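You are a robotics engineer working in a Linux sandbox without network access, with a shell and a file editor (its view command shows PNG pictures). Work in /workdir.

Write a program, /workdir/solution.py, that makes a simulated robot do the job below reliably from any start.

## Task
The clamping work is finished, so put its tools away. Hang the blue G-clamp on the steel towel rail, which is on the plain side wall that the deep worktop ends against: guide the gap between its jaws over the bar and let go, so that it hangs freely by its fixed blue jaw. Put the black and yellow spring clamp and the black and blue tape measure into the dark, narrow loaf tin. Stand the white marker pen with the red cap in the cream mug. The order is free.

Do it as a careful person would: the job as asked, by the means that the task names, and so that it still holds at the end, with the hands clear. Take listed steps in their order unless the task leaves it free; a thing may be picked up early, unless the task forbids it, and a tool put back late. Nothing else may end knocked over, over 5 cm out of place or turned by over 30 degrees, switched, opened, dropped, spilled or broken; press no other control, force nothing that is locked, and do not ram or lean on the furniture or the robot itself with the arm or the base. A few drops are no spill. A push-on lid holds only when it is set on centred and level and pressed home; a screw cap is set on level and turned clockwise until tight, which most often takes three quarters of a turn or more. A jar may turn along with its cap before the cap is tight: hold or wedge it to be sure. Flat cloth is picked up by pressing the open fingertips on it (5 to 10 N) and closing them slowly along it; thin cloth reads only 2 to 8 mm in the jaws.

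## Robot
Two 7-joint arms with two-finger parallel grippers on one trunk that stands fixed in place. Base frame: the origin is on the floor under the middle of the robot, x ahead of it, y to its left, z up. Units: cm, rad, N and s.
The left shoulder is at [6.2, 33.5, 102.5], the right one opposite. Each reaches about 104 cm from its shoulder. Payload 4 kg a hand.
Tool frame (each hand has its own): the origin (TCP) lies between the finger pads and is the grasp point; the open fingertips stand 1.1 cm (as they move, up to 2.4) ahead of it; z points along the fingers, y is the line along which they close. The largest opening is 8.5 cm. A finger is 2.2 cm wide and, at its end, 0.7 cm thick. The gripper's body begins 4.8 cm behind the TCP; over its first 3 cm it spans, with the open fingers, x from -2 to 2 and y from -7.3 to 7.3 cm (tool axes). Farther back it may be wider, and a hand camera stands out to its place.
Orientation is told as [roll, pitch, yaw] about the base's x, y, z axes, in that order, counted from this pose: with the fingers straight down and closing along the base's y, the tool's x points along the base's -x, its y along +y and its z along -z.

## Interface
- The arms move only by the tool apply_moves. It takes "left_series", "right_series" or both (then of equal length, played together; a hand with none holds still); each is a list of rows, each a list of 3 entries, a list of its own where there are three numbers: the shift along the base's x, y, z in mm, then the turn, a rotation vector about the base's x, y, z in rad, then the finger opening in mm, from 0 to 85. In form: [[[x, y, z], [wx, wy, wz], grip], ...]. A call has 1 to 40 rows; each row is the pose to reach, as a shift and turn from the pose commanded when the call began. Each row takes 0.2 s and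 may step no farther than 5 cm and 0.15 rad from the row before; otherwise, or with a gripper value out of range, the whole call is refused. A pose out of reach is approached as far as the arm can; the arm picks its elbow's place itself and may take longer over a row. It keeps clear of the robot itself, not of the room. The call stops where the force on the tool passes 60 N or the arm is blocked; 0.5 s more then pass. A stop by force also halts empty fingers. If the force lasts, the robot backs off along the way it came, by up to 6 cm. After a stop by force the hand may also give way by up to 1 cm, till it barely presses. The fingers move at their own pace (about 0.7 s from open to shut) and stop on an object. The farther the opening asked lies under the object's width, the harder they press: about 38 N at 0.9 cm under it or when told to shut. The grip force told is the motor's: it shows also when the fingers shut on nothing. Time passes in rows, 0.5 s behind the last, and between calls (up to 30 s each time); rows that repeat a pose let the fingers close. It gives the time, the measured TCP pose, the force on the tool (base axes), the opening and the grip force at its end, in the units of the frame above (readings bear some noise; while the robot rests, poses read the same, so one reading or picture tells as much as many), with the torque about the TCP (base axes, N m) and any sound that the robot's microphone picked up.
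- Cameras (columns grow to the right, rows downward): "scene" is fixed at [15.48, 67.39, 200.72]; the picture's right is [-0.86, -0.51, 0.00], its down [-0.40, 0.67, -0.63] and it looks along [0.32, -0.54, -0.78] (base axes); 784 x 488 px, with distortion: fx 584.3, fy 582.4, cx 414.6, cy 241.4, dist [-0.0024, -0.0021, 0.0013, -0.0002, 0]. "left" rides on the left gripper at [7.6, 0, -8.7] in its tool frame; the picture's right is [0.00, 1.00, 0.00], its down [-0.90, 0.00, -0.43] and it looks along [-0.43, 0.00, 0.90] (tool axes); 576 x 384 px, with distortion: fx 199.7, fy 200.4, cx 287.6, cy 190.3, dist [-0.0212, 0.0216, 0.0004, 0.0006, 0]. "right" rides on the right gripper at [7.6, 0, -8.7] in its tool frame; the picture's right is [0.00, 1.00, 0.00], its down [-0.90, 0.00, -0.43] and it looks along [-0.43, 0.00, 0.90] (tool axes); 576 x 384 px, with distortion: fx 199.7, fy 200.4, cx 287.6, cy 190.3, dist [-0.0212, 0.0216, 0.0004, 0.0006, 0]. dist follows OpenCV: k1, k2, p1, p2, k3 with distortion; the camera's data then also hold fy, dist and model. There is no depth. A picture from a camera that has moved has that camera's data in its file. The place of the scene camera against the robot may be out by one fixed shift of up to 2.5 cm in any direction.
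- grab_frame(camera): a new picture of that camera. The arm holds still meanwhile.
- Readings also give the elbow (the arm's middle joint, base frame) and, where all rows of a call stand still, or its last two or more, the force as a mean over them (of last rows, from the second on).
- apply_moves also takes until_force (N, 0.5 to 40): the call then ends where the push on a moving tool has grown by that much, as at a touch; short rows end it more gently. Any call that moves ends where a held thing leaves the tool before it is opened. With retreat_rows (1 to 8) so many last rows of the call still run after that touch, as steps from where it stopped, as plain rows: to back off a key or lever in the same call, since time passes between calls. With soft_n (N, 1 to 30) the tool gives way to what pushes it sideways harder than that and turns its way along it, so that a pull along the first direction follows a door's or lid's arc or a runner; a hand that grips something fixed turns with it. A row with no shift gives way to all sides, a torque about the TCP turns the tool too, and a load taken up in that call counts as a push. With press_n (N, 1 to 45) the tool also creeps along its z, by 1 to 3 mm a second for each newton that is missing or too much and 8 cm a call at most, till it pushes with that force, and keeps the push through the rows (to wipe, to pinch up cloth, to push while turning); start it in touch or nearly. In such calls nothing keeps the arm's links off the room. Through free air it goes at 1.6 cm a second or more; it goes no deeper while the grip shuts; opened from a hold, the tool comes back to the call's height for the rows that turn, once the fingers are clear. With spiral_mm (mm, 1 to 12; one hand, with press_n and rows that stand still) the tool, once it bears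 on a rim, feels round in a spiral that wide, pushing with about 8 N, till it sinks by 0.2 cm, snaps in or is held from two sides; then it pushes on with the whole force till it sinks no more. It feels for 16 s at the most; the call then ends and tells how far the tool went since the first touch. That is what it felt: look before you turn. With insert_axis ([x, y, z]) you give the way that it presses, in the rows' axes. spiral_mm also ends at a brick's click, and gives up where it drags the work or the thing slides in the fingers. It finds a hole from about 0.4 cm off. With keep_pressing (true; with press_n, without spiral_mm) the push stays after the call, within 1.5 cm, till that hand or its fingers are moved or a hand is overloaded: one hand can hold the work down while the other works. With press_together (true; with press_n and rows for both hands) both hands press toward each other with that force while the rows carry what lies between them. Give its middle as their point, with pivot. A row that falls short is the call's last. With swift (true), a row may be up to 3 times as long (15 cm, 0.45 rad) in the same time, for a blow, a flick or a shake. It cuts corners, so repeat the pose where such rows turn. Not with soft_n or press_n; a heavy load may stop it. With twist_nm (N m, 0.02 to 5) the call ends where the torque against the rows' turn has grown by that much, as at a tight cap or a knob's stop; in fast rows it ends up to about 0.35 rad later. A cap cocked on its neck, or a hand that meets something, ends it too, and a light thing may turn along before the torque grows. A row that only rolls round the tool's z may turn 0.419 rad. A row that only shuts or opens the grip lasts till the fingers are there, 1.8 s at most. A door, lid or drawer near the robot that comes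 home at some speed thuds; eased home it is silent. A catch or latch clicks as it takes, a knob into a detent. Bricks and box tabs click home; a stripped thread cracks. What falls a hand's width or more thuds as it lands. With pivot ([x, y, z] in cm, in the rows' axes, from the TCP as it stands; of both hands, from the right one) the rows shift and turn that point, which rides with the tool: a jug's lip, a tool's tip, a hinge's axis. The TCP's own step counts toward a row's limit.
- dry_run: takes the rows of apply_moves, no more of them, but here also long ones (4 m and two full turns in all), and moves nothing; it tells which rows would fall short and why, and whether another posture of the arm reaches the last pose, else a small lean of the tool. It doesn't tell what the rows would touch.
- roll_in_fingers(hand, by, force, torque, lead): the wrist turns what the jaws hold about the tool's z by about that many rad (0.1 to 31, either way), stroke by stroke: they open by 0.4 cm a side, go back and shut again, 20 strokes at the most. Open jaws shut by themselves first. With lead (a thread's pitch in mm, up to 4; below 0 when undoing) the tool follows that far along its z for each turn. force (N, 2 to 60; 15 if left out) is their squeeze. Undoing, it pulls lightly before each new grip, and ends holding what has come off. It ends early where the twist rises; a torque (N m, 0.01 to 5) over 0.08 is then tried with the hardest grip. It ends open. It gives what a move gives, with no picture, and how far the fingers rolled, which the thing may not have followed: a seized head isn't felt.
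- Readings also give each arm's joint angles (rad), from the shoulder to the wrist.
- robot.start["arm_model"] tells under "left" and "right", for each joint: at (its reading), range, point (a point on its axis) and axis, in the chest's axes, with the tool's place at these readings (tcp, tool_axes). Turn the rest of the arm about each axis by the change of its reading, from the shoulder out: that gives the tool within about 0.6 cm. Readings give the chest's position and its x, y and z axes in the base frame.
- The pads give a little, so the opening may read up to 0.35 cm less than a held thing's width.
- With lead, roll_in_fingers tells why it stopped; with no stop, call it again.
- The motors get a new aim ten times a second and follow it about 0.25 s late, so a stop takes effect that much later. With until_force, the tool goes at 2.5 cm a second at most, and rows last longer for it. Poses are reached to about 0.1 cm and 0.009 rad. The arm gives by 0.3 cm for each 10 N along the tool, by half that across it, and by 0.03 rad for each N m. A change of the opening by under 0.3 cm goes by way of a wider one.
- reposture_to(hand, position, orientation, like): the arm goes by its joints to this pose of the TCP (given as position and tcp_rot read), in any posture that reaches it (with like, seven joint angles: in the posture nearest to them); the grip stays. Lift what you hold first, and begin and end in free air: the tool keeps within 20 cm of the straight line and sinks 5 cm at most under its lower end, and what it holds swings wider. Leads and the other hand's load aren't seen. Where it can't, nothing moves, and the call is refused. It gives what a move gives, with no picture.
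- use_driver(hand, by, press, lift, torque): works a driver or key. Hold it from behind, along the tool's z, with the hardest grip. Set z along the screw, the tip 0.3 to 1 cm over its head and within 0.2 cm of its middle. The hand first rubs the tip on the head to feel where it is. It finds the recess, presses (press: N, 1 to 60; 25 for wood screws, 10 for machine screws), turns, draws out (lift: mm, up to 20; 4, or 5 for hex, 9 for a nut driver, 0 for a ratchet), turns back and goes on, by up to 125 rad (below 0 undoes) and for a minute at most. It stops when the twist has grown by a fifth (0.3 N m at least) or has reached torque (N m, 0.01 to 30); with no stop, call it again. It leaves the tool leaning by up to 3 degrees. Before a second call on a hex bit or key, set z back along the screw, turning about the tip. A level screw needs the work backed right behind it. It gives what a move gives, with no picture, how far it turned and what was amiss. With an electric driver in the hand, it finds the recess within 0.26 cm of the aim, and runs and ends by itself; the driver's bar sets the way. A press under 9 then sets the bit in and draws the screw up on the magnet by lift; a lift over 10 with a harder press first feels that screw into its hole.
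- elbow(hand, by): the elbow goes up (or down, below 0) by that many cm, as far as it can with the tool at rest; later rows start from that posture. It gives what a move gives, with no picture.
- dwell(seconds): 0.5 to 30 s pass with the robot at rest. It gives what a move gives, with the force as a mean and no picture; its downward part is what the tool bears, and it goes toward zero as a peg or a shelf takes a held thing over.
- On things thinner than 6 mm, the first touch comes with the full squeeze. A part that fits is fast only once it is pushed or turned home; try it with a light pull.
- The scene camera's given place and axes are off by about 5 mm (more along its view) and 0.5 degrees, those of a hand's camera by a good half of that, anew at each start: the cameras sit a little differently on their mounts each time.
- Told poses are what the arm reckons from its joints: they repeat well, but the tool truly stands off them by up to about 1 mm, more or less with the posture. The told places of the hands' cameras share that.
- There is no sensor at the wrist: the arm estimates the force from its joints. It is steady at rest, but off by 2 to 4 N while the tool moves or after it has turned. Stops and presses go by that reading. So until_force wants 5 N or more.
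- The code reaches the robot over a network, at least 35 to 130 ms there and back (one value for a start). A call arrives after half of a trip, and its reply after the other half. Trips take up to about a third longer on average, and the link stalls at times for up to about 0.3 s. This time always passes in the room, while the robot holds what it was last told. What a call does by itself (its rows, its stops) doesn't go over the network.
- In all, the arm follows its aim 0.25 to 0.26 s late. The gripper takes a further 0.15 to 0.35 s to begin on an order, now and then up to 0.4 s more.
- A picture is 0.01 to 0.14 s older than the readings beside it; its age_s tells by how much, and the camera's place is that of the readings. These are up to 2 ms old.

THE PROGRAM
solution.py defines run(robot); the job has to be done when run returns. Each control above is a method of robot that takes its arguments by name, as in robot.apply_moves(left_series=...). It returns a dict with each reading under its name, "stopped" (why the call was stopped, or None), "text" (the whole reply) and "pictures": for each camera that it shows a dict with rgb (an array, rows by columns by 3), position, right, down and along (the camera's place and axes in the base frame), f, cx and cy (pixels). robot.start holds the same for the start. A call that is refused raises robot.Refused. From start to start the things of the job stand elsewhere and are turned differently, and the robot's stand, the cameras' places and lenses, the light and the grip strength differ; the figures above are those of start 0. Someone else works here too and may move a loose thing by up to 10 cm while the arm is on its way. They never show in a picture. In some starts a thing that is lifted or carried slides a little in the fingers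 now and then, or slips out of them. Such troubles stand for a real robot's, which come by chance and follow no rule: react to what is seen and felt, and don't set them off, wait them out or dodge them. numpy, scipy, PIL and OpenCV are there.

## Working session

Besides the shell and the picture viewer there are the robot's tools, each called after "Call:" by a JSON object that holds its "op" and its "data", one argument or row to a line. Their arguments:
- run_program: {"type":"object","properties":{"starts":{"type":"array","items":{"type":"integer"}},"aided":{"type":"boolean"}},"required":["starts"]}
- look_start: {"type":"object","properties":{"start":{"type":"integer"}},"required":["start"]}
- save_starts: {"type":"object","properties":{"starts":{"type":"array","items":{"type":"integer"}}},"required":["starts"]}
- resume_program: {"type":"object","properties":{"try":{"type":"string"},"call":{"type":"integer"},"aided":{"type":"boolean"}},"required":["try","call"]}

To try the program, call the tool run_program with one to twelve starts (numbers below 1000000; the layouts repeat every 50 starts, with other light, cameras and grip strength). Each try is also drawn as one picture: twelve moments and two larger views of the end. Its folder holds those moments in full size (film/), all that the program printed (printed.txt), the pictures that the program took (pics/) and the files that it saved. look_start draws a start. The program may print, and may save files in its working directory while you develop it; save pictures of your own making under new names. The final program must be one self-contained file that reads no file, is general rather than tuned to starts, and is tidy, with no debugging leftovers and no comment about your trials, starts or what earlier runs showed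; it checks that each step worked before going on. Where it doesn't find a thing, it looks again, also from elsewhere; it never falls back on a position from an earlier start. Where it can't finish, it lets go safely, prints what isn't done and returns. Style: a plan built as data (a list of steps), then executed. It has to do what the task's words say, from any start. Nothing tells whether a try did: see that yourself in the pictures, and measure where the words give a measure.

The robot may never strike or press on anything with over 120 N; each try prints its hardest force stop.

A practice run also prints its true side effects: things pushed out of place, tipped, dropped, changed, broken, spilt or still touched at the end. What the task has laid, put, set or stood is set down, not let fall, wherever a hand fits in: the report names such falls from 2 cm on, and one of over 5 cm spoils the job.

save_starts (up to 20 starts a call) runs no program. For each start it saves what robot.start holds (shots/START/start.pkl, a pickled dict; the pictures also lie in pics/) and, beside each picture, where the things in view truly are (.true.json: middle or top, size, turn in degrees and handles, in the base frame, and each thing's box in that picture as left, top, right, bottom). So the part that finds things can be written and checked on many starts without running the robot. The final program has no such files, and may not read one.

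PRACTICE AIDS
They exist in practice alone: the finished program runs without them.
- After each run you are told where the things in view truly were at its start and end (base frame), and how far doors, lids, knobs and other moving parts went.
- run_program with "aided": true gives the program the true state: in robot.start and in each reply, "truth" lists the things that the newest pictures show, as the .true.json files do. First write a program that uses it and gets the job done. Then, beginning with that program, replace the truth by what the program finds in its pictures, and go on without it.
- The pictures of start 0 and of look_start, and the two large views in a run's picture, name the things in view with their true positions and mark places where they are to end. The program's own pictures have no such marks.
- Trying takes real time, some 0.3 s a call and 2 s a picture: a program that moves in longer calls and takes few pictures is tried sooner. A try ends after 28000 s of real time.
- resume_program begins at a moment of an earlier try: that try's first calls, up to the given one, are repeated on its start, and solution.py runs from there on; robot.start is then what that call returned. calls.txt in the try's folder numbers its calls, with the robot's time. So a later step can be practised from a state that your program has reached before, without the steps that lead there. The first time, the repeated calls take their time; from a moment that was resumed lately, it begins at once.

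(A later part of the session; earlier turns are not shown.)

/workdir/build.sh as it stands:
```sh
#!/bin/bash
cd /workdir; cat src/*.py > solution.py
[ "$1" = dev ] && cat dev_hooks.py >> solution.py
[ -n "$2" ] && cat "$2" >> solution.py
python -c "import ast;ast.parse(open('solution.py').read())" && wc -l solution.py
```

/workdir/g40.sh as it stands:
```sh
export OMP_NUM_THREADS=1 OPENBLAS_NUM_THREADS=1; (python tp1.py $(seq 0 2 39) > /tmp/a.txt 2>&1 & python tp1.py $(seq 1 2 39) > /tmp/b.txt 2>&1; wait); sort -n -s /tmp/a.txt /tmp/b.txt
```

```bash
cd /workdir && ./build.sh dev && cat tp1.py && time (ONLY=G- ./g40.sh) 2>&1 | cut -c1-220
```

```text
2270 solution.py
from lib import *
import warnings; warnings.simplefilter("ignore")
class Fake:
    Refused=RuntimeError
    def __init__(s,d): s.start=d
def setq(rig,h,q,w=None):
    P=rig.arms[h].chain(q)[2]; rig.readings[h+'_joint angles']=q; rig.readings[h+'_position']=P[:3,3]
    rig.readings[h+'_tcp_rot']=Rotation.from_matrix((P@FINGERS_DOWN)[:3,:3]).as_euler('xyz')
    if w is not None: rig.readings[h+'_gripper_width']=w
def lean(P): return int(round(np.degrees(np.arccos(np.clip(-P[2,2],-1,1)))))
def desc(G):
    g=inverse(G.pose); p=g[:3,3]+g[:3,2]*1.5; return '(%.1f,%.0f %s)'%(p[0],p[1],'xyz'[abs(g[:3,1]).argmax()])
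def trial(s,jit=0,seed=0,only=None):
    d,T=load(s); rig=Rig(Fake(d)); sc=Scene(); rng=np.random.default_rng(seed)
    sc.poses={n:true_pose(n,T) for n in SHAPES if true_pose(n,T) is not None}
    if MUG not in sc.poses: sc.poses[MUG]=sc.poses[TIN]@shift(-25,-8,0) if (sc.poses[TIN]@shift(-25,0,0))[1,3]>sc.poses[TIN][1,3] else sc.poses[TIN]@shift(25,8,0)
    for n in (only or []):
        if jit: a=rng.uniform(0,7); sc.poses[n]=shift(sc.poses[n][:3,3]+jit*np.array([np.cos(a),np.sin(a),0]))@turn(Z,rng.uniform(0,7))@shift(-sc.poses[n][:3,3])@sc.poses[n]
    sc.spare_places=dict(sc.poses); sc.last_seen=dict(sc.poses); sc.set_rail(true_pose('towel rail',T)); pl=Planner(rig,sc); out=[]; notes=[]
    def go(st):
        o=other(st.hand)
        r=pl.route(st.hand,st.posture)
        if r is None: raise Setback('route')
        if st.hand in rig.loads and rig.loads[st.hand].name==G_CLAMP:
            W=np.concatenate([np.linspace(a,b,15) for a,b in zip(r,r[1:])]); P=rig.arms[st.hand].chain(W)[2]@rig.loads[st.hand].pose
            N=EASY_SQUEEZE*np.sqrt(pl._present_grasp(st.hand).strain(SHAPES[G_CLAMP],P)); off=sc.exposure(P)>.5; D=-rig.arms[st.hand].chain(W)[2][:,2,2]; notes.append('N%d/%d,d%.1f'%(N.max(),N[off].max(initial=0),D[off].max(initial=0)))
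        setq(rig,st.hand,st.posture); return len(r)-2
    for h in HANDS: go(pl.parked[h])
    for n,home in ((G_CLAMP,RAIL),(SPRING_CLAMP,TIN),(TAPE,TIN),(MARKER,MUG)):
        if only and n not in only: continue
        t0=time.time(); txt=n[:2]+':'
        try:
            st,G=pl.pick(n,home); h=st.hand; v=go(st)
            txt+='%s%s l%d r%d c%.1f'%(h[0].upper(),desc(G),lean(st.keys[2]),np.degrees(abs(np.arcsin(st.keys[2][2,1]))),st.cost)+(' rear%d'%np.degrees(apart(st.keys[2],st.keys[5])[1]+.01)).replace(' rear0','')
            q=st.posture
            for K in st.keys: q=rig.arms[h].follow(q,K,8)[0]
            rig.loads[h]=G; txt+=' b%.2f'%G.bite; setq(rig,h,q,st.width); del sc.poses[n]
            for k in range(3):
                st=pl.place(h,home); lim=st.cost if st else np.inf
                ho=pl.handover(h,home,lim,k==1) if lim>HANDOVER_COST+1.5 and k<2 else None
                if not ho: break
                v+=go(ho[0]); setq(rig,other(h),rig.joints(other(h)),ho[1].opening); v+=go(ho[1]); del rig.loads[h]; setq(rig,h,rig.arms[h].follow(ho[0].posture,ho[0].keys[1])[0]); g=h; h=other(h)
                rig.loads[h]=ho[2]; setq(rig,h,rig.arms[h].follow(ho[1].posture,ho[1].keys[1])[0],ho[1].width); v+=go(pl.parked[g]); txt+=' >%s%s e%.1f'%(h[0].upper(),desc(ho[2]),sc.exposure(ho[1].keys[1]@ho[2].pose))+'(%d,%d)'%tuple((inverse(sc.bench)@ho[1].keys[1]@ho[2].pose)[[0,2],3])
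            if st is None: raise Setback('no place')
            v+=go(st); P=st.keys[3]@rig.loads[h].pose; sc.poses[n]=P; sc.homes[n]=home; del rig.loads[h]
            txt+=' put l%d c%.1f'%(lean(st.keys[3]),st.cost)+(' z%.1f'%(P[2,3]-90) if home==TIN else ' sk%d'%np.degrees(wrap(yaw_of(inverse(sc.rail)@P@turn(Z,np.pi/2))-np.pi/2)) if home==RAIL else '')
            if home==TIN: sc.poses[n]=flat(P[0,3],P[1,3],yaw_of(P),90.4)@SHAPES[n].rests[0]
            v+=go(pl.parked[h]); txt+=' v%d'%v
        except Setback as e: txt+=' FAIL '+str(e); rig.loads.clear(); [setq(rig,h,pl.parked[h].posture) for h in HANDS]
        out.append(txt+' %.0fs'%(time.time()-t0))
    print(s,*out,' '.join(notes),sep=' | ',flush=True)
if __name__=='__main__':
    only=[n for n in SHAPES if n[:2] in os.environ.get('ONLY','')]
    for s in map(int,sys.argv[1:]): trial(s,only=only,jit=float(os.environ.get('JIT',0)),seed=s+100*int(os.environ.get('SEED',0)))
0 | G-:R(-0.5,1 y) l24 r0 c12.6 b0.41 >L(-3.6,-0 x) e0.0(3,28) put l87 c4.3 sk35 v3 13s | N7/0,d0.0 N4/4,d0.1
1 | G-:L(-3.6,-0 x) l30 r0 c19.3 b0.84 >R(2.4,4 y) e0.0(7,28) put l88 c5.8 sk35 v3 16s | N32/0,d0.0 N10/10,d0.3
2 | G-:R(-3.6,-0 x) l30 r0 c15.5 rear65 b0.84 >L(4.5,4 y) e0.4(0,36) >R(-0.7,1 y) e0.7(-2,34) put l90 c3.5 sk0 v5 22s | N13/0,d0.0 N3/3,d0.0 N3/3,d0.2
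3 | G-:R(0.4,1 y) l0 r0 c9.8 b0.62 >L(-3.6,-0 x) e0.0(19,25) put l87 c2.2 sk12 v4 17s | N5/0,d0.0 N0/0,d0.1
4 | G-:R(-3.6,0 x) l18 r0 c8.3 rear65 b0.94 put l89 c4.6 sk0 v5 15s | N17/3,d0.1
5 | G-:L(0.7,1 y) l24 r0 c11.7 b0.41 >R(-3.6,-0 x) e0.2(1,33) put l88 c3.5 sk12 v4 32s | N6/0,d0.0 N9/2,d0.1
6 | G-:L(0.4,1 y) l0 r0 c9.8 b0.62 >R(-3.6,-0 x) e0.2(0,33) put l88 c3.7 sk12 v5 22s | N5/0,d0.0 N9/4,d0.2
7 | G-:L(0.4,1 y) l0 r0 c7.3 b0.62 put l88 c6.7 sk-35 v4 14s | N5/1,d0.0
8 | G-:L(-3.6,0 x) l30 r0 c8.3 rear65 b0.84 put l87 c4.5 sk-25 v5 20s | N13/10,d0.1
9 | G-:L(-3.6,0 x) l30 r0 c8.3 rear65 b0.84 put l87 c4.5 sk-25 v4 11s | N13/0,d0.1
10 | G-:L(0.6,1 y) l12 r0 c10.4 b0.51 >R(-3.6,-0 x) e0.2(0,33) put l88 c3.5 sk12 v4 25s | N5/0,d0.0 N9/2,d0.1
11 | G-:R(-3.6,0 x) l30 r0 c8.0 rear65 b0.84 put l88 c4.4 sk0 v3 11s | N13/13,d0.3
12 | G-:R(-3.6,0 x) l6 r0 c7.6 rear65 b1.04 put l87 c4.4 sk-12 v5 10s | N13/12,d0.2
13 | G-:R(-0.5,1 y) l36 r0 c15.9 b0.32 put l73 c12.5 sk-34 v2 15s | N6/2,d0.3
14 | G-:R(0.4,1 y) l0 r0 c10.0 b0.62 >L(-3.6,-0 x) e0.0(22,25) put l87 c2.7 sk25 v3 18s | N5/0,d0.0 N1/1,d0.1
15 | G-:L(0.4,1 y) l0 r0 c6.5 b0.62 put l88 c5.5 sk-35 v2 14s | N5/1,d0.3
16 | G-:R(0.4,1 y) l0 r0 c9.5 b0.62 >L(-3.6,-0 x) e0.0(19,25) put l87 c2.2 sk12 v3 17s | N5/0,d0.0 N0/0,d0.1
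17 | G-:R(-3.6,0 x) l42 r0 c8.2 rear65 b0.76 put l88 c4.3 sk0 v3 12s | N22/4,d0.0
18 | G-:L(0.4,1 y) l0 r0 c10.2 b0.62 >R(-3.6,-0 x) e0.0(1,25) put l88 c4.3 sk25 v6 16s | N5/0,d0.0 N12/7,d0.2
19 | G-:R(0.4,1 y) l0 r0 c10.3 b0.62 >L(-3.6,-0 x) e0.0(9,25) put l87 c2.8 sk25 v2 14s | N5/0,d0.0 N3/1,d0.1
20 | G-:L(-0.5,1 y) l36 r0 c13.5 b0.32 >R(-3.6,-0 x) e0.2(0,27) put l87 c3.9 sk25 v5 11s | N6/0,d0.0 N6/1,d0.1
21 | G-:R(-3.6,0 x) l6 r0 c7.9 rear65 b1.04 put l89 c3.5 sk-12 v3 16s | N13/8,d0.1
22 | G-:R(-3.6,0 x) l18 r0 c8.2 rear65 b0.94 put l89 c4.4 sk0 v6 10s | N14/14,d0.2
23 | G-:R(0.4,1 y) l0 r0 c13.4 b0.62 >L(4.3,4 y) e0.0(17,27) >R(-0.3,1 y) e0.0(7,27) put l91 c3.0 sk25 v5 14s | N5/0,d0.0 N12/0,d0.0 N2/2,d0.0
24 | G-:L(0.4,1 y) l0 r0 c10.2 b0.62 >R(-3.6,-0 x) e1.0(-16,38) put l87 c4.2 sk25 v5 10s | N5/1,d0.1 N11/11,d0.3
25 | G-:L(-3.6,0 x) l30 r0 c8.7 rear65 b0.84 put l87 c4.9 sk-25 v3 6s | N13/4,d0.1
26 | G-:L(0.4,1 y) l0 r0 c9.7 b0.62 >R(-3.6,-0 x) e0.0(1,25) put l88 c4.2 sk25 v5 22s | N5/0,d0.0 N7/2,d0.1
27 | G-:L(0.4,1 y) l0 r0 c10.1 b0.62 >R(-3.6,-0 x) e0.0(1,28) put l88 c4.5 sk25 v6 12s | N5/0,d0.0 N10/3,d0.1
28 | G-:L(0.4,1 y) l0 r0 c6.5 b0.62 put l88 c5.8 sk-35 v2 16s | N5/1,d0.1
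29 | G-:L(0.2,1 y) l12 r0 c10.2 b0.51 >R(-3.6,-0 x) e0.0(20,25) put l88 c3.3 sk12 v5 29s | N4/0,d0.0 N11/10,d0.2
30 | G-:R(0.4,1 y) l0 r0 c7.9 b0.62 put l75 c7.1 sk-27 v4 10s | N5/1,d0.3
31 | G-:L(-0.5,1 y) l36 r0 c13.1 b0.32 >R(-3.6,-0 x) e0.0(5,22) put l87 c3.6 sk25 v1 12s | N6/0,d0.0 N9/2,d0.1
32 | G-:R(-3.6,0 x) l18 r0 c8.6 rear65 b0.94 put l89 c4.1 sk0 v2 11s | N14/12,d0.1
33 | G-:L(-0.5,1 y) l36 r0 c13.6 b0.32 >R(-3.6,-0 x) e0.0(2,27) put l87 c3.9 sk25 v5 18s | N6/0,d0.0 N6/1,d0.1
34 | G-:L(-3.6,0 x) l42 r0 c9.1 rear65 b0.76 put l87 c4.6 sk-25 v3 8s | N14/14,d0.1
35 | G-:L(-3.6,0 x) l30 r0 c8.2 rear65 b0.84 put l87 c4.4 sk-25 v4 11s | N13/2,d0.1
36 | G-:R(0.7,1 y) l24 r0 c11.1 b0.41 put l94 c9.3 sk-12 v2 20s | N6/2,d0.0
37 | G-:R(-3.6,0 x) l42 r0 c8.2 rear65 b0.76 put l88 c4.2 sk0 v4 12s | N16/8,d0.1
38 | G-:L(0.4,1 y) l0 r0 c7.1 b0.62 put l88 c6.2 sk-35 v4 12s | N5/1,d0.0
39 | G-:L(0.6,1 y) l12 r0 c11.0 b0.51 >R(-3.6,-0 x) e0.0(2,26) put l87 c4.1 sk25 v7 15s | N5/0,d0.0 N13/4,d0.1
real	5m18.773s
user	9m47.906s
sys	0m4.292s
```

```bash
cd /workdir && timeout 560 bash -c 'export OMP_NUM_THREADS=1 OPENBLAS_NUM_THREADS=1; (ONLY=spta python tp1.py 0 2 3 7 10 21 24 30 35 > /tmp/a.txt 2>&1 & ONLY=spta python tp1.py 36 37 1 5 13 17 23 31 33 > /tmp/b.txt 2>&1; wait)'; sort -n -s /tmp/a.txt /tmp/b.txt | cut -c1-230; cat dev_hooks.py
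```

```text
0 | sp:L(-2.1,-3 y) l24 r0 c6.5 b1.10 put l40 c6.1 z3.9 v1 16s | ta:L(-0.4,-0 y) l27 r11 c4.4 b1.39 put l40 c2.5 z4.4 v1 7s | 
1 | sp:L(-2.1,-3 y) l24 r0 c4.7 b1.10 put l24 c4.3 z3.1 v1 18s | ta:L(0.0,0 y) l0 r0 c2.1 b1.70 put l24 c1.2 z3.9 v1 7s | 
2 | sp:L(-2.1,-3 y) l13 r5 c7.2 b0.97 put l44 c6.5 z4.9 v1 15s | ta:L(0.6,0 y) l48 r0 c4.2 b1.58 put l44 c2.9 z4.4 v1 10s | 
3 | sp:L(-2.1,-3 y) l24 r0 c5.0 b1.10 put l33 c4.7 z3.2 v0 19s | ta:L(0.0,0 y) l24 r23 c4.2 b0.84 put l26 c2.0 z4.4 v1 4s | 
5 | sp:L(-2.1,3 y) l17 r11 c4.7 b0.65 put l31 c4.0 z3.0 v1 10s | ta:L(0.2,0 y) l12 r0 c3.1 b1.79 put l12 c2.5 z4.3 v1 17s | 
7 | sp:L(-2.2,3 y) l25 r5 c5.2 b0.87 put l31 c4.5 z3.3 v1 21s | ta:L(-0.0,0 x) l30 r17 c10.1 b-0.05 put l19 c3.1 z4.9 v1 30s | 
10 | sp:L(-2.1,3 y) l13 r5 c5.2 b0.97 put l24 c4.6 z3.1 v1 22s | ta:L(-0.2,-0 y) l12 r0 c2.2 b1.79 put l12 c1.8 z4.7 v1 14s | 
13 | sp:L(-2.1,-3 y) l24 r0 c5.1 b1.10 put l31 c4.5 z3.3 v1 22s | ta:L(0.2,0 y) l12 r0 c2.3 b1.79 put l12 c1.9 z4.7 v1 11s | 
17 | sp:L(-1.9,3 y) l27 r11 c4.8 b0.54 put l42 c3.5 z3.0 v1 10s | ta:R(-0.0,1 x) l48 r0 c8.6 b1.25 put l48 c5.6 z7.0 v0 44s | 
21 | sp:R(-2.1,-3 y) l13 r5 c5.2 b0.97 put l24 c4.5 z3.1 v1 27s | ta:L(-0.0,1 x) l36 r0 c6.2 b1.32 put l29 c3.6 z5.0 v1 41s | 
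23 | sp:R(-2.1,-3 y) l24 r0 c4.6 b1.10 put l31 c3.9 z3.3 v1 14s | ta:L(0.2,0 y) l12 r0 c3.7 b1.79 put l24 c2.7 z4.3 v1 19s | 
24 | sp:L(-2.1,-3 y) l24 r0 c5.0 b1.10 put l33 c4.7 z3.2 v0 15s | ta:L(0.0,0 y) l0 r0 c2.3 b1.70 put l24 c1.7 z3.9 v1 8s | 
30 | sp:R(-2.1,-3 y) l13 r5 c5.2 b0.97 put l24 c4.5 z3.1 v1 26s | ta:R(-0.2,-0 y) l22 r17 c4.2 b1.16 put l24 c2.2 z4.3 v1 15s | 
31 | sp:L(-2.1,-3 y) l24 r0 c5.1 b1.10 put l31 c4.5 z3.3 v1 23s | ta:L(0.2,0 y) l12 r0 c2.2 b1.79 put l12 c1.8 z4.7 v1 12s | 
33 | sp:L(-2.2,-3 y) l36 r0 c5.0 b1.01 put l39 c4.4 z3.3 v1 15s | ta:L(0.2,0 y) l27 r23 c4.7 b0.92 put l24 c2.2 z4.3 v1 13s | 
35 | sp:L(-2.1,-3 y) l24 r0 c5.0 b1.10 put l33 c4.7 z3.2 v0 13s | ta:L(-0.2,-0 y) l12 r0 c2.6 b1.79 put l27 c1.8 z3.9 v1 7s | 
36 | sp:L(-2.1,-3 y) l24 r0 c5.1 b1.10 put l31 c4.5 z3.3 v1 23s | ta:L(-0.2,-0 y) l12 r0 c2.5 b1.79 put l17 c1.7 z3.8 v1 9s | 
37 | sp:L(-2.1,-3 y) l24 r0 c5.1 b1.10 put l31 c4.5 z3.3 v1 22s | ta:L(-0.4,-0 y) l33 r23 c4.1 b0.93 put l27 c1.7 z3.8 v1 6s | 


# ===== development hooks (not part of the final program) =====
import pickle as _pickle, time as _time, functools as _ft
np.set_printoptions(precision=2, suppress=True, linewidth=200)
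_D = dict(n=0, log=open("trace.txt", "w"), recs=[], job=None)
def _say(*a):
    t = _D["job"].rig.readings.get("time_s", 0) if _D["job"] else 0
    print("%6.1f" % t, "%3d" % _time.process_time(), *a, file=_D["log"], flush=True)
def _ps(P):
    return "None" if P is None else "(%.1f %.1f %.1f y%d)" % (*P[:3, 3], np.degrees(yaw_of(P)))
def _ss(s):
    return "%s m%.2f v%.2f o%.2f" % (_ps(s.pose), s.match, s.visible, s.outline)
def _hook(cls, name, after=None, before=None):
    f = getattr(cls, name)
    @_ft.wraps(f)
    def g(self, *a, **k):
        if before: before(self, *a, **k)
        r = f(self, *a, **k)
        try:
            if after: after(self, r, *a, **k)
        except Exception as e: _say("hook error", name, repr(e))
        return r
    setattr(cls, name, g)
def _state(job):
    return dict(poses=dict(job.scene.poses), homes=dict(job.scene.homes), rail=job.scene.rail, shift=job.rig.scene_shift.copy(),
                loads={h: (l.name, l.pose.copy()) for h, l in job.rig.loads.items()}, bites={h: l.bite for h, l in job.rig.loads.items()},
                readings={k: v for k, v in job.rig.readings.items() if k not in ("pictures", "arm_model", "text")})
def _dump():
    _pickle.dump(_D["recs"], open("recs.pkl", "wb"))
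def _looked(rig, picture, camera, **k):
    if _D["recs"]: _D["recs"][-1]["after"] = _state(_D["job"])
    picture.tag = "#%d%s" % (len(_D["recs"]), camera[0])
    _D["recs"].append(dict(camera=camera, before=_state(_D["job"]), options=k, truth=_D.get("truth")))
    _say("look", picture.tag, picture.eye.round(0)); _dump()
class _Spy:
    def __init__(s, robot): s._r = robot
    def __getattr__(s, n): return getattr(s._r, n)
    def reposture_to(s, **k):
        try: return s._r.reposture_to(**k)
        except s._r.Refused:
            rig = _D["job"].rig; _say("REFUSED", k["hand"], "from", rig.joints(k["hand"]).tolist(), "to", np.round(k["like"], 2).tolist(), "other", rig.joints(other(k["hand"])).tolist()); raise
    def grab_frame(s, **k):
        r = s._r.grab_frame(**k); _D["truth"] = r.get("truth"); return r
_hook(Job, "__init__", before=lambda s, robot: None, after=lambda s, r, robot: (_D.update(job=s), _pickle.dump({k: v for k, v in robot.start.items() if k != "pictures"}, open("start.pkl", "wb"))))
_hook(Rig, "look", _looked)
def _called(rig, r, control, **k):
    h = k.get("hand") or ("left" if "left_series" in k else "right")
    _say("  ", control[:6], h[0], _ps(rig.tool(h)), "w%.2f/%d" % (rig.opening(h), rig.readings[h + "_gripper_force"]), "F", rig.force(h).round(0), (rig.readings.get("stopped") or "")[:90],
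         rig.readings.get("sound") or rig.readings.get("sounds") or "")
_hook(Rig, "_call", _called)
_hook(Eyes, "spot", lambda e, r, name, p, *a: _say("   spot", p.tag, name, _ss(r), "d%.2f" % (displacement(SHAPES[name], e.scene.poses[name], r.pose))))
_hook(Eyes, "scan", lambda e, r, p, pl: _say("   scan", p.tag, *[n[:2] + _ps(P) for n, P in e.scene.poses.items()]))
_hook(Eyes, "confirm", lambda e, r, name, ps, t: _say("   confirm", *[p.tag for p in ps], name, r))
def _hold(G):
    g = inverse(G); return "at%s z%s y%s" % ((g[:3, 3] + 1.5 * g[:3, 2]).round(1), g[:3, 2].round(2), g[:3, 1].round(2))
_hook(Eyes, "fit_load", lambda e, r, h, ps: _say("   fit_load", *[p.tag for p in ps], "d%.2f" % displacement(SHAPES[e.rig.loads[h].name], _D["was"], e.rig.loads[h].pose), _hold(e.rig.loads[h].pose)), before=lambda e, h, ps: _D.update(was=e.rig.loads[h].pose))
_hook(Eyes, "add_rail_view", lambda e, r, p, afresh: _say("   rail", p.tag, r, _ps(e.scene.rail), max(_D.pop("sups", [[0]]), key=sum)))
_hook(Eyes, "at_home", lambda e, r, n, h, p: _say("   at_home", p.tag, n, r, _ps(e.scene.poses.get(n)), _D.get("judged")))
_hook(Patch, "judge", lambda s, r, pose: _D.update(judged=_ss(r)))
_fr = fit_rail
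def fit_rail(views, pose):
    r = _fr(views, pose); _D.setdefault("sups", []).append(np.round(r[1], 2)); return r
def _st(s):
    return "None" if not s else "%s c%.1f lean%d w%.1f" % (s.hand, s.cost, np.degrees(np.arccos(np.clip(-s.keys[min(3, len(s.keys) - 1)][2, 2], -1, 1))), s.width)
_hook(Planner, "pick", lambda p, r, n, *a: _say("PICK", n, _st(r[0]), _hold(r[1].pose), 'bite%.2f' % r[1].bite))
_hook(Planner, "place", lambda p, r, h, home, *a: _say("PLACE", home, _st(r), _ps(r.keys[3] @ p.rig.loads[h].pose) if r else ""))
_hook(Planner, "handover", lambda p, r, *a, **k: _say("HANDOVER", _hold(r[2].pose) if r else None))
_hook(Planner, "viewpoint", lambda p, r, h, *a, **k: _say("   viewpoint", h, _st(r)))
_hook(Job, "carry_out", before=lambda j, step: _say("=====", step.title), after=lambda j, r, step: _say("=====", r))
_print = print
def print(*a, **k):
    _print(*a, **k)
    if "file" not in k:
        _say("!!!!!", *a)
        import sys, traceback
        if sys.exc_info()[0] and not issubclass(sys.exc_info()[0], Setback): _say("BUG", traceback.format_exc())
_run = run
def run(robot):
    try:
        _run(_Spy(robot))
    finally:
        if _D["recs"]: _D["recs"][-1]["after"] = _state(_D["job"])
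        _dump()
        _print("sim time %.0f" % _D["job"].rig.readings["time_s"], "pictures", len(_D["recs"]))
```

Call:
{"op": "run_program", "data": {
  "starts": [36,24,2,10,7,3,37,52,21,30,17,35],
  "aided": true
}}

```text
start 36: the program ran to its end; ended at 485 s after 184 calls; force stops 0; side effects: none; picture: runs/028_start36/film.png
truly, at the start (base frame, cm): spring clamp middle [55.0, 26.6, 91.2], turned -45.0 degrees; loaf tin middle [55.9, 41.7, 93.5], turned -45.0 degrees; tape measure middle [42.8, 38.2, 93.3], turned -176.0 degrees; marker pen middle [29.1, 48.6, 90.9], turned -52.0 degrees; mug top [35.7, 60.2, 90.7], turned -179.0 degrees; g clamp middle [75.7, 8.3, 91.3], turned 52.0 degrees; towel rail top [72.5, -51.3, 110.7], turned -45.0 degrees; mug middle [33.9, 60.2, 94.7], turned -179.0 degrees; 13 amp fuse middle [52.2, 57.6, 90.3], turned 35.0 degrees
truly, at the end (base frame, cm): spring clamp middle [58.6, 41.8, 91.6], turned -50.0 degrees; loaf tin middle [56.3, 42.2, 93.5], turned -46.0 degrees; tape measure middle [51.5, 46.6, 93.7], turned 137.0 degrees; marker pen middle [37.2, 59.4, 97.2], turned -27.0 degrees; g clamp middle [65.3, -59.3, 103.2], turned -48.0 degrees; towel rail top [72.5, -51.3, 110.7], turned -45.0 degrees
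truly, parts that move: spare battery release button turns from 0 (shut) to 14 (open) degrees: -0 at the start, -0 to -0 on the way, -0 at the end; top tool drawer slides from 0 (shut) to 420 (open) mm: 0 at the start, 0 to 0 on the way, 0 at the end; second tool drawer slides from 0 (shut) to 420 (open) mm: 0 at the start, 0 to 0 on the way, 0 at the end; meter dial turns from 0 (shut) to 165 (open) degrees: 0 at the start, 0 to 0 on the way, 0 at the end
stand the marker pen in the mug: the marker pen is no longer where it was
stand the marker pen in the mug: the marker pen is no longer where it was
All the tools are put away.
sim time 485 pictures 45

start 24: the program ran to its end; ended at 512 s after 199 calls; force stops 0; side effects: none; picture: runs/028_start24/film.png
truly, at the start (base frame, cm): spring clamp middle [51.5, 44.2, 91.2], turned -45.0 degrees; loaf tin middle [52.3, 59.4, 93.5], turned -45.0 degrees; tape measure middle [28.3, 63.0, 93.3], turned 18.0 degrees; marker pen middle [19.7, 76.2, 90.9], turned 117.0 degrees; mug top [35.8, 71.7, 90.7], turned 68.0 degrees; g clamp middle [72.7, 31.0, 91.3], turned 3.0 degrees; towel rail top [69.0, -33.6, 110.7], turned -45.0 degrees; mug middle [36.4, 73.4, 94.7], turned 68.0 degrees; 13 amp fuse middle [48.7, 75.3, 90.3], turned 35.0 degrees
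truly, at the end (base frame, cm): spring clamp middle [49.1, 60.5, 91.6], turned 132.0 degrees; loaf tin middle [52.3, 59.4, 93.5], turned -45.0 degrees; tape measure middle [58.4, 53.9, 93.7], turned -138.0 degrees; marker pen middle [37.3, 71.5, 97.2], turned -6.0 degrees; mug top [35.8, 71.7, 90.7], turned 68.0 degrees; g clamp middle [61.5, -41.7, 103.2], turned -22.0 degrees; towel rail top [69.0, -33.6, 110.7], turned -45.0 degrees
truly, parts that move: spare battery release button turns from 0 (shut) to 14 (open) degrees: -0 at the start, -0 to -0 on the way, -0 at the end; top tool drawer slides from 0 (shut) to 420 (open) mm: 0 at the start, 0 to 0 on the way, 0 at the end; cleaning cupboard left door turns from 0 (shut) to 100 (open) degrees: 0 at the start, 0 to 0 on the way, 0 at the end; spray bottle trigger turns from 0 (shut) to 20 (open) degrees: -0 at the start, -0 to -0 on the way, -0 at the end; meter dial turns from 0 (shut) to 165 (open) degrees: 0 at the start, 0 to 0 on the way, 0 at the end
hang the G-clamp on the towel rail: the G-clamp is no longer where it was
All the tools are put away.
sim time 512 pictures 46

start 2: the program ran to its end; ended at 766 s after 308 calls; force stops 0; side effects: none; picture: runs/028_start2/film.png
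truly, at the start (base frame, cm): spring clamp middle [77.7, -0.2, 91.2], turned -90.0 degrees; loaf tin middle [89.0, 10.0, 93.5], turned -90.0 degrees; tape measure middle [76.0, 17.3, 93.3], turned 46.0 degrees; marker pen middle [76.3, 46.8, 90.9], turned -120.0 degrees; g clamp middle [83.9, -27.1, 91.3], turned -123.0 degrees; towel rail top [35.0, -67.5, 110.7], turned -90.0 degrees
truly, at the end (base frame, cm): spring clamp middle [90.4, 11.8, 91.7], turned 85.0 degrees; loaf tin middle [89.4, 10.0, 93.5], turned -91.0 degrees; tape measure middle [89.6, 2.3, 93.7], turned -4.0 degrees; marker pen middle [87.5, 50.4, 97.4], turned -26.0 degrees; mug top [87.0, 50.4, 90.7], turned -7.0 degrees; g clamp middle [19.2, -68.0, 103.2], turned -104.0 degrees; towel rail top [35.0, -67.5, 110.7], turned -90.0 degrees
truly, parts that move: spare battery release button turns from 0 (shut) to 14 (open) degrees: -0 at the start, -0 to -0 on the way, -0 at the end; top tool drawer slides from 0 (shut) to 420 (open) mm: 0 at the start, 0 to 0 on the way, 0 at the end; spray bottle trigger turns from 0 (shut) to 20 (open) degrees: -0 at the start, -0 to -0 on the way, -0 at the end; second tool drawer slides from 0 (shut) to 420 (open) mm: 0 at the start, 0 to 0 on the way, 0 at the end; meter dial turns from 0 (shut) to 165 (open) degrees: 0 at the start, 0 to 0 on the way, 0 at the end
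put the spring clamp into the loaf tin: the spring clamp left the fingers
put the spring clamp into the loaf tin: the loaf tin is no longer where it was
stand the marker pen in the mug: the marker pen is no longer where it was
stand the marker pen in the mug: the marker pen is no longer where it was
stand the marker pen in the mug: the marker pen is no longer where it was
stand the marker pen in the mug: the marker pen is no longer where it was
stand the marker pen in the mug: the marker pen is no longer where it was
stand the marker pen in the mug: the marker pen is no longer where it was
All the tools are put away.
sim time 766 pictures 77

start 10: the program ran to its end; ended at 563 s after 233 calls; force stops 0; side effects: none; picture: runs/028_start10/film.png
truly, at the start (base frame, cm): spring clamp middle [55.2, 26.6, 91.2], turned 128.0 degrees; loaf tin middle [55.8, 41.7, 93.5], turned -45.0 degrees; tape measure middle [34.3, 42.6, 93.3], turned -63.0 degrees; marker pen middle [24.9, 64.6, 90.9], turned 76.0 degrees; mug top [36.2, 56.4, 90.7], turned -53.0 degrees; g clamp middle [72.8, 14.6, 91.3], turned 36.0 degrees; towel rail top [72.5, -51.2, 110.7], turned -45.0 degrees; mug middle [37.3, 55.0, 94.7], turned -53.0 degrees
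truly, at the end (base frame, cm): spring clamp middle [56.4, 45.3, 91.6], turned -36.0 degrees; loaf tin middle [56.5, 41.1, 93.5], turned -44.0 degrees; tape measure middle [61.6, 35.2, 93.7], turned -133.0 degrees; marker pen middle [37.5, 55.8, 97.3], turned -25.0 degrees; g clamp middle [65.2, -59.2, 103.2], turned -34.0 degrees; towel rail top [72.5, -51.2, 110.7], turned -45.0 degrees; mug middle [37.3, 55.0, 94.7], turned -53.0 degrees
truly, parts that move: spare battery release button turns from 0 (shut) to 14 (open) degrees: -0 at the start, -0 to -0 on the way, -0 at the end; top tool drawer slides from 0 (shut) to 420 (open) mm: 0 at the start, 0 to 0 on the way, 0 at the end; second tool drawer slides from 0 (shut) to 420 (open) mm: 0 at the start, 0 to 0 on the way, 0 at the end; meter dial turns from 0 (shut) to 165 (open) degrees: 0 at the start, 0 to 0 on the way, 0 at the end
hang the G-clamp on the towel rail: the G-clamp is no longer where it was
put the spring clamp into the loaf tin: the loaf tin is no longer where it was
stand the marker pen in the mug: the marker pen left the fingers
All the tools are put away.
sim time 562 pictures 62

start 7: the program ran to its end; ended at 593 s after 196 calls; force stops 0; side effects: none; picture: runs/028_start7/film.png
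truly, at the start (base frame, cm): spring clamp middle [38.3, 41.1, 91.2], turned 152.0 degrees; loaf tin middle [41.7, 55.9, 93.5], turned -45.0 degrees; tape measure middle [26.8, 52.3, 93.3], turned -25.0 degrees; marker pen middle [19.4, 64.8, 90.9], turned 76.0 degrees; g clamp middle [60.7, 27.2, 91.3], turned -121.0 degrees; towel rail top [58.4, -37.1, 110.7], turned -45.0 degrees; flat bit middle [56.5, 56.2, 90.3], turned -5.0 degrees; left batten screw middle [65.4, 48.5, 93.2], turned -45.0 degrees; 13 amp fuse middle [38.1, 71.7, 90.3], turned 35.0 degrees; scorched heating element middle [52.7, 71.9, 91.4], turned -75.0 degrees
truly, at the end (base frame, cm): spring clamp middle [41.8, 59.7, 91.7], turned -42.0 degrees; loaf tin middle [41.9, 56.1, 93.5], turned -44.0 degrees; tape measure middle [43.7, 50.5, 95.2], turned -38.0 degrees; marker pen middle [6.6, 80.8, 97.2], turned 152.0 degrees; mug top [8.0, 79.9, 90.7], turned -40.0 degrees; g clamp middle [50.7, -45.4, 103.2], turned -31.0 degrees; towel rail top [58.4, -37.1, 110.7], turned -45.0 degrees; mug middle [9.4, 78.7, 94.7], turned -40.0 degrees
truly, parts that move: spare battery release button turns from 0 (shut) to 14 (open) degrees: -0 at the start, -0 to -0 on the way, -0 at the end; spray bottle trigger turns from 0 (shut) to 20 (open) degrees: -0 at the start, -0 to -0 on the way, -0 at the end; top tool drawer slides from 0 (shut) to 420 (open) mm: 0 at the start, 0 to 0 on the way, 0 at the end; meter dial turns from 0 (shut) to 165 (open) degrees: 0 at the start, 0 to 0 on the way, 0 at the end
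hang the G-clamp on the towel rail: the G-clamp is no longer where it was
take the hands clear: no free way was found for the right arm
take the hands clear: no free way was found for the right arm
take the hands clear: no free way was found for the right arm
take the hands clear: no free way was found for the right arm
take the hands clear: no free way was found for the right arm
take the hands clear: no free way was found for the right arm
take the hands clear: no free way was found for the right arm
take the hands clear: no free way was found for the right arm
take the hands clear: no free way was found for the right arm
take the hands clear: no free way was found for the right arm
take the hands clear: no free way was found for the right arm
take the hands clear: no free way was found for the right arm
take the hands clear: no free way was found for the right arm
take the hands clear: no free way was found for the right arm
take the hands clear: no free way was found for the right arm
Not done: take the hands clear
sim time 593 pictures 50

start 3: the program ran to its end; ended at 479 s after 181 calls; force stops 0; side effects: none; picture: runs/028_start3/film.png
truly, at the start (base frame, cm): spring clamp middle [62.7, 14.9, 91.2], turned -90.0 degrees; loaf tin middle [74.0, 25.0, 93.5], turned -90.0 degrees; tape measure middle [61.8, 36.1, 93.3], turned -5.0 degrees; marker pen middle [61.5, 62.0, 90.9], turned 122.0 degrees; mug top [58.9, 44.9, 90.7], turned 84.0 degrees; g clamp middle [66.5, -15.5, 91.3], turned 81.0 degrees; towel rail top [20.0, -52.5, 110.7], turned -90.0 degrees; mug middle [59.1, 46.7, 94.7], turned 84.0 degrees
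truly, at the end (base frame, cm): spring clamp middle [73.3, 27.1, 91.6], turned 81.0 degrees; loaf tin middle [74.0, 25.0, 93.5], turned -90.0 degrees; tape measure middle [74.2, 16.2, 93.7], turned -2.0 degrees; marker pen middle [58.7, 45.0, 97.4], turned 79.0 degrees; g clamp middle [35.4, -52.8, 103.2], turned -138.0 degrees; towel rail top [20.0, -52.5, 110.7], turned -90.0 degrees
truly, parts that move: spare battery release button turns from 0 (shut) to 14 (open) degrees: -0 at the start, -0 to -0 on the way, -0 at the end; spray bottle trigger turns from 0 (shut) to 20 (open) degrees: -0 at the start, -0 to -0 on the way, -0 at the end; top tool drawer slides from 0 (shut) to 420 (open) mm: 0 at the start, 0 to 0 on the way, 0 at the end; second tool drawer slides from 0 (shut) to 420 (open) mm: 0 at the start, 0 to 0 on the way, 0 at the end; meter dial turns from 0 (shut) to 165 (open) degrees: 0 at the start, 0 to 0 on the way, 0 at the end
hang the G-clamp on the towel rail: the G-clamp left the fingers
All the tools are put away.
sim time 479 pictures 44

start 37: the program ran to its end; ended at 265 s after 79 calls; force stops 0; side effects: g clamp is still touched; picture: runs/028_start37/film.png
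truly, at the start (base frame, cm): spring clamp middle [62.1, 19.5, 91.2], turned -45.0 degrees; loaf tin middle [62.9, 34.6, 93.5], turned -45.0 degrees; tape measure middle [52.0, 29.4, 93.3], turned 166.0 degrees; marker pen middle [41.3, 36.3, 90.9], turned 88.0 degrees; mug top [31.9, 58.3, 90.7], turned 102.0 degrees; g clamp middle [82.3, 5.7, 91.3], turned 111.0 degrees; towel rail top [79.5, -58.3, 110.7], turned -45.0 degrees; mug middle [31.5, 60.1, 94.7], turned 102.0 degrees; 13 amp fuse middle [59.3, 50.5, 90.3], turned 35.0 degrees
truly, at the end (base frame, cm): spring clamp middle [62.1, 19.5, 91.2], turned -45.0 degrees; loaf tin middle [62.9, 34.6, 93.5], turned -45.0 degrees; tape measure middle [52.0, 29.4, 93.3], turned 166.0 degrees; marker pen middle [41.3, 36.3, 90.9], turned 88.0 degrees; g clamp middle [98.0, 7.9, 94.0], turned 122.0 degrees; towel rail top [79.5, -58.3, 110.7], turned -45.0 degrees; right batten screw middle [103.5, 13.4, 93.2], turned -41.0 degrees; spare battery release button middle [113.3, 9.8, 95.5], turned to -0.0 degrees (shut 0.0, open 14.0); middle batten screw middle [95.2, 20.6, 93.2], turned -41.0 degrees; support batten middle [95.2, 20.6, 92.2], turned -41.0 degrees; spare battery pack middle [118.8, 11.3, 93.4], turned 105.0 degrees; sponge middle [121.3, -6.0, 91.6]; parts dish middle [94.4, 37.8, 91.8], turned -45.0 degrees; flat bit middle [77.7, 34.9, 90.3], turned -5.0 degrees; spray bottle middle [135.1, -2.1, 103.5], turned 15.0 degrees; spray bottle trigger middle [131.5, -3.1, 112.5], turned to -0.0 degrees (shut 0.0, open 20.0)
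truly, parts that move: spare battery release button turns from 0 (shut) to 14 (open) degrees: -0 at the start, -0 to -0 on the way, -0 at the end; spray bottle trigger turns from 0 (shut) to 20 (open) degrees: -0 at the start, -0 to -0 on the way, -0 at the end
hang the G-clamp on the towel rail: the right hand ended 3.1 cm and 0.03 rad off its aim
hang the G-clamp on the towel rail: the right arm was stopped on its way and went back
hang the G-clamp on the towel rail: the right arm was stopped on its way and went back
hang the G-clamp on the towel rail: the right arm was stopped on its way and went back
hang the G-clamp on the towel rail: the right arm was stopped on its way and went back
set down what is held: the right arm was stopped on its way and went back
set down what is held: the right arm was stopped on its way and went back
set down what is held: the right arm was stopped on its way and went back
set down what is held: the right arm was stopped on its way and went back
set down what is held: the right arm was stopped on its way and went back
Not done: set down what is held; hang the G-clamp on the towel rail; put the spring clamp into the loaf tin; put the tape measure into the loaf tin; stand the marker pen in the mug; take the hands clear
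sim time 265 pictures 21

start 52: the program ran to its end; ended at 520 s after 204 calls; force stops 0; side effects: none; picture: runs/028_start52/film.png
truly, at the start (base frame, cm): spring clamp middle [77.7, -0.1, 91.2], turned -90.0 degrees; loaf tin middle [89.0, 10.0, 93.5], turned -90.0 degrees; tape measure middle [76.0, 17.3, 93.3], turned 46.0 degrees; marker pen middle [76.3, 46.8, 90.9], turned -120.0 degrees; mug top [87.0, 50.4, 90.7], turned -7.0 degrees; g clamp middle [83.9, -27.1, 91.3], turned -123.0 degrees; towel rail top [35.0, -67.5, 110.7], turned -90.0 degrees
truly, at the end (base frame, cm): spring clamp middle [88.9, 12.1, 91.6], turned 81.0 degrees; loaf tin middle [89.7, 10.0, 93.5], turned -90.0 degrees; tape measure middle [89.9, 1.1, 93.7], turned 0.0 degrees; marker pen middle [86.8, 50.5, 97.4], turned -26.0 degrees; g clamp middle [18.9, -68.0, 103.2], turned -105.0 degrees; towel rail top [35.0, -67.5, 110.7], turned -90.0 degrees
truly, parts that move: spare battery release button turns from 0 (shut) to 14 (open) degrees: -0 at the start, -0 to -0 on the way, -0 at the end; top tool drawer slides from 0 (shut) to 420 (open) mm: 0 at the start, 0 to 0 on the way, 0 at the end; meter dial turns from 0 (shut) to 165 (open) degrees: 0 at the start, 0 to 0 on the way, 0 at the end
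All the tools are put away.
sim time 520 pictures 48

start 21: the program ran to its end; ended at 480 s after 160 calls; force stops 0; side effects: none; picture: runs/028_start21/film.png
truly, at the start (base frame, cm): spring clamp middle [62.7, -10.1, 91.2], turned -90.0 degrees; loaf tin middle [74.0, 0.0, 93.5], turned -90.0 degrees; tape measure middle [63.4, 6.0, 93.3], turned -79.0 degrees; marker pen middle [61.5, 35.5, 90.9], turned 92.0 degrees; mug top [73.1, 35.3, 90.7], turned -74.0 degrees; g clamp middle [68.3, -35.9, 91.3], turned -113.0 degrees; towel rail top [20.0, -77.5, 110.7], turned -90.0 degrees
truly, at the end (base frame, cm): spring clamp middle [72.6, -2.9, 91.5], turned 84.0 degrees; loaf tin middle [74.0, -0.3, 93.5], turned -89.0 degrees; tape measure middle [71.5, 4.3, 94.9], turned -97.0 degrees; marker pen middle [74.1, 36.3, 97.1], turned 60.0 degrees; mug top [73.1, 35.3, 90.7], turned -74.0 degrees; g clamp middle [25.1, -78.2, 103.2], turned -153.0 degrees; towel rail top [20.0, -77.5, 110.7], turned -90.0 degrees
truly, parts that move: spare battery release button turns from 0 (shut) to 14 (open) degrees: -0 at the start, -0 to -0 on the way, -0 at the end; top tool drawer slides from 0 (shut) to 420 (open) mm: 0 at the start, 0 to 0 on the way, 0 at the end; meter dial turns from 0 (shut) to 165 (open) degrees: 0 at the start, 0 to 0 on the way, 0 at the end
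All the tools are put away.
sim time 480 pictures 39

start 30: the program ran to its end; ended at 448 s after 168 calls; force stops 0; side effects: none; picture: runs/028_start30/film.png
truly, at the start (base frame, cm): spring clamp middle [62.7, -10.2, 91.2], turned -90.0 degrees; loaf tin middle [74.0, 0.0, 93.5], turned -90.0 degrees; tape measure middle [60.4, 9.1, 93.3], turned -167.0 degrees; marker pen middle [64.7, 33.1, 90.9], turned 91.0 degrees; mug top [58.2, 18.4, 90.7], turned -7.0 degrees; g clamp middle [65.0, -33.3, 91.3], turned 176.0 degrees; towel rail top [20.0, -77.5, 110.7], turned -90.0 degrees; mug middle [60.0, 18.2, 94.7], turned -7.0 degrees
truly, at the end (base frame, cm): spring clamp middle [72.6, -2.7, 91.6], turned 84.0 degrees; loaf tin middle [74.0, 0.0, 93.5], turned -90.0 degrees; tape measure middle [73.2, 6.3, 93.7], turned -176.0 degrees; marker pen middle [57.6, 17.7, 97.4], turned 13.0 degrees; mug top [58.2, 18.4, 90.7], turned -7.0 degrees; g clamp middle [19.5, -78.2, 103.2], turned 86.0 degrees; towel rail top [20.0, -77.5, 110.7], turned -90.0 degrees
truly, parts that move: spare battery release button turns from 0 (shut) to 14 (open) degrees: -0 at the start, -0 to -0 on the way, -0 at the end; top tool drawer slides from 0 (shut) to 420 (open) mm: 0 at the start, 0 to 0 on the way, 0 at the end; second tool drawer slides from 0 (shut) to 420 (open) mm: 0 at the start, 0 to 0 on the way, 0 at the end; meter dial turns from 0 (shut) to 165 (open) degrees: 0 at the start, 0 to 0 on the way, 0 at the end
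hang the G-clamp on the towel rail: the G-clamp is no longer where it was
All the tools are put away.
sim time 448 pictures 45

start 17: the program ran to its end; ended at 454 s after 173 calls; force stops 0; side effects: none; picture: runs/028_start17/film.png
truly, at the start (base frame, cm): spring clamp middle [66.4, 13.9, 91.2], turned 145.0 degrees; loaf tin middle [62.9, 34.6, 93.5], turned -45.0 degrees; tape measure middle [49.5, 33.1, 93.3], turned -39.0 degrees; marker pen middle [45.3, 41.6, 90.9], turned 53.0 degrees; mug top [41.9, 54.0, 90.7], turned -45.0 degrees; g clamp middle [86.8, -2.0, 91.3], turned 114.0 degrees; towel rail top [79.5, -58.3, 110.7], turned -45.0 degrees
truly, at the end (base frame, cm): spring clamp middle [63.0, 30.5, 91.9], turned 142.0 degrees; loaf tin middle [62.9, 34.7, 93.5], turned -45.0 degrees; tape measure middle [59.0, 39.5, 93.9], turned -31.0 degrees; marker pen middle [42.2, 54.1, 97.4], turned 86.0 degrees; mug top [41.9, 54.0, 90.7], turned -45.0 degrees; g clamp middle [80.0, -58.5, 103.2], turned -48.0 degrees; towel rail top [79.5, -58.3, 110.7], turned -45.0 degrees; mug middle [43.2, 52.7, 94.7], turned -45.0 degrees
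truly, parts that move: top tool drawer slides from 0 (shut) to 420 (open) mm: 0 at the start, 0 to 0 on the way, 0 at the end; spare battery release button turns from 0 (shut) to 14 (open) degrees: -0 at the start, -0 to -0 on the way, -0 at the end; spray bottle trigger turns from 0 (shut) to 20 (open) degrees: -0 at the start, -0 to -0 on the way, -0 at the end; meter dial turns from 0 (shut) to 165 (open) degrees: 0 at the start, 0 to 0 on the way, 0 at the end
stand the marker pen in the mug: the marker pen is no longer where it was
All the tools are put away.
sim time 454 pictures 44

start 35: the program ran to its end; ended at 483 s after 192 calls; force stops 0; side effects: none; picture: runs/028_start35/film.png
truly, at the start (base frame, cm): spring clamp middle [51.5, 44.2, 91.2], turned -45.0 degrees; loaf tin middle [52.3, 59.4, 93.5], turned -45.0 degrees; tape measure middle [38.7, 56.5, 93.3], turned -173.0 degrees; marker pen middle [22.0, 80.0, 90.9], turned 19.0 degrees; mug top [28.4, 70.5, 90.7], turned -43.0 degrees; g clamp middle [72.3, 28.1, 91.3], turned 145.0 degrees; towel rail top [68.9, -33.6, 110.7], turned -45.0 degrees; mug middle [29.7, 69.3, 94.7], turned -43.0 degrees
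truly, at the end (base frame, cm): spring clamp middle [49.5, 59.5, 91.6], turned 129.0 degrees; loaf tin middle [52.4, 58.4, 93.5], turned -47.0 degrees; tape measure middle [57.4, 52.0, 93.7], turned 45.0 degrees; marker pen middle [28.3, 70.4, 97.4], turned -14.0 degrees; mug top [28.4, 70.5, 90.7], turned -43.0 degrees; g clamp middle [73.8, -29.4, 103.2], turned -70.0 degrees; towel rail top [68.9, -33.6, 110.7], turned -45.0 degrees
truly, parts that move: spare battery release button turns from 0 (shut) to 14 (open) degrees: -0 at the start, -0 to -0 on the way, -0 at the end; spray bottle trigger turns from 0 (shut) to 20 (open) degrees: -0 at the start, -0 to -0 on the way, -0 at the end; top tool drawer slides from 0 (shut) to 420 (open) mm: 0 at the start, 0 to 0 on the way, 0 at the end; meter dial turns from 0 (shut) to 165 (open) degrees: 0 at the start, 0 to 0 on the way, 0 at the end
put the spring clamp into the loaf tin: the loaf tin is no longer where it was
All the tools are put away.
sim time 483 pictures 44
```

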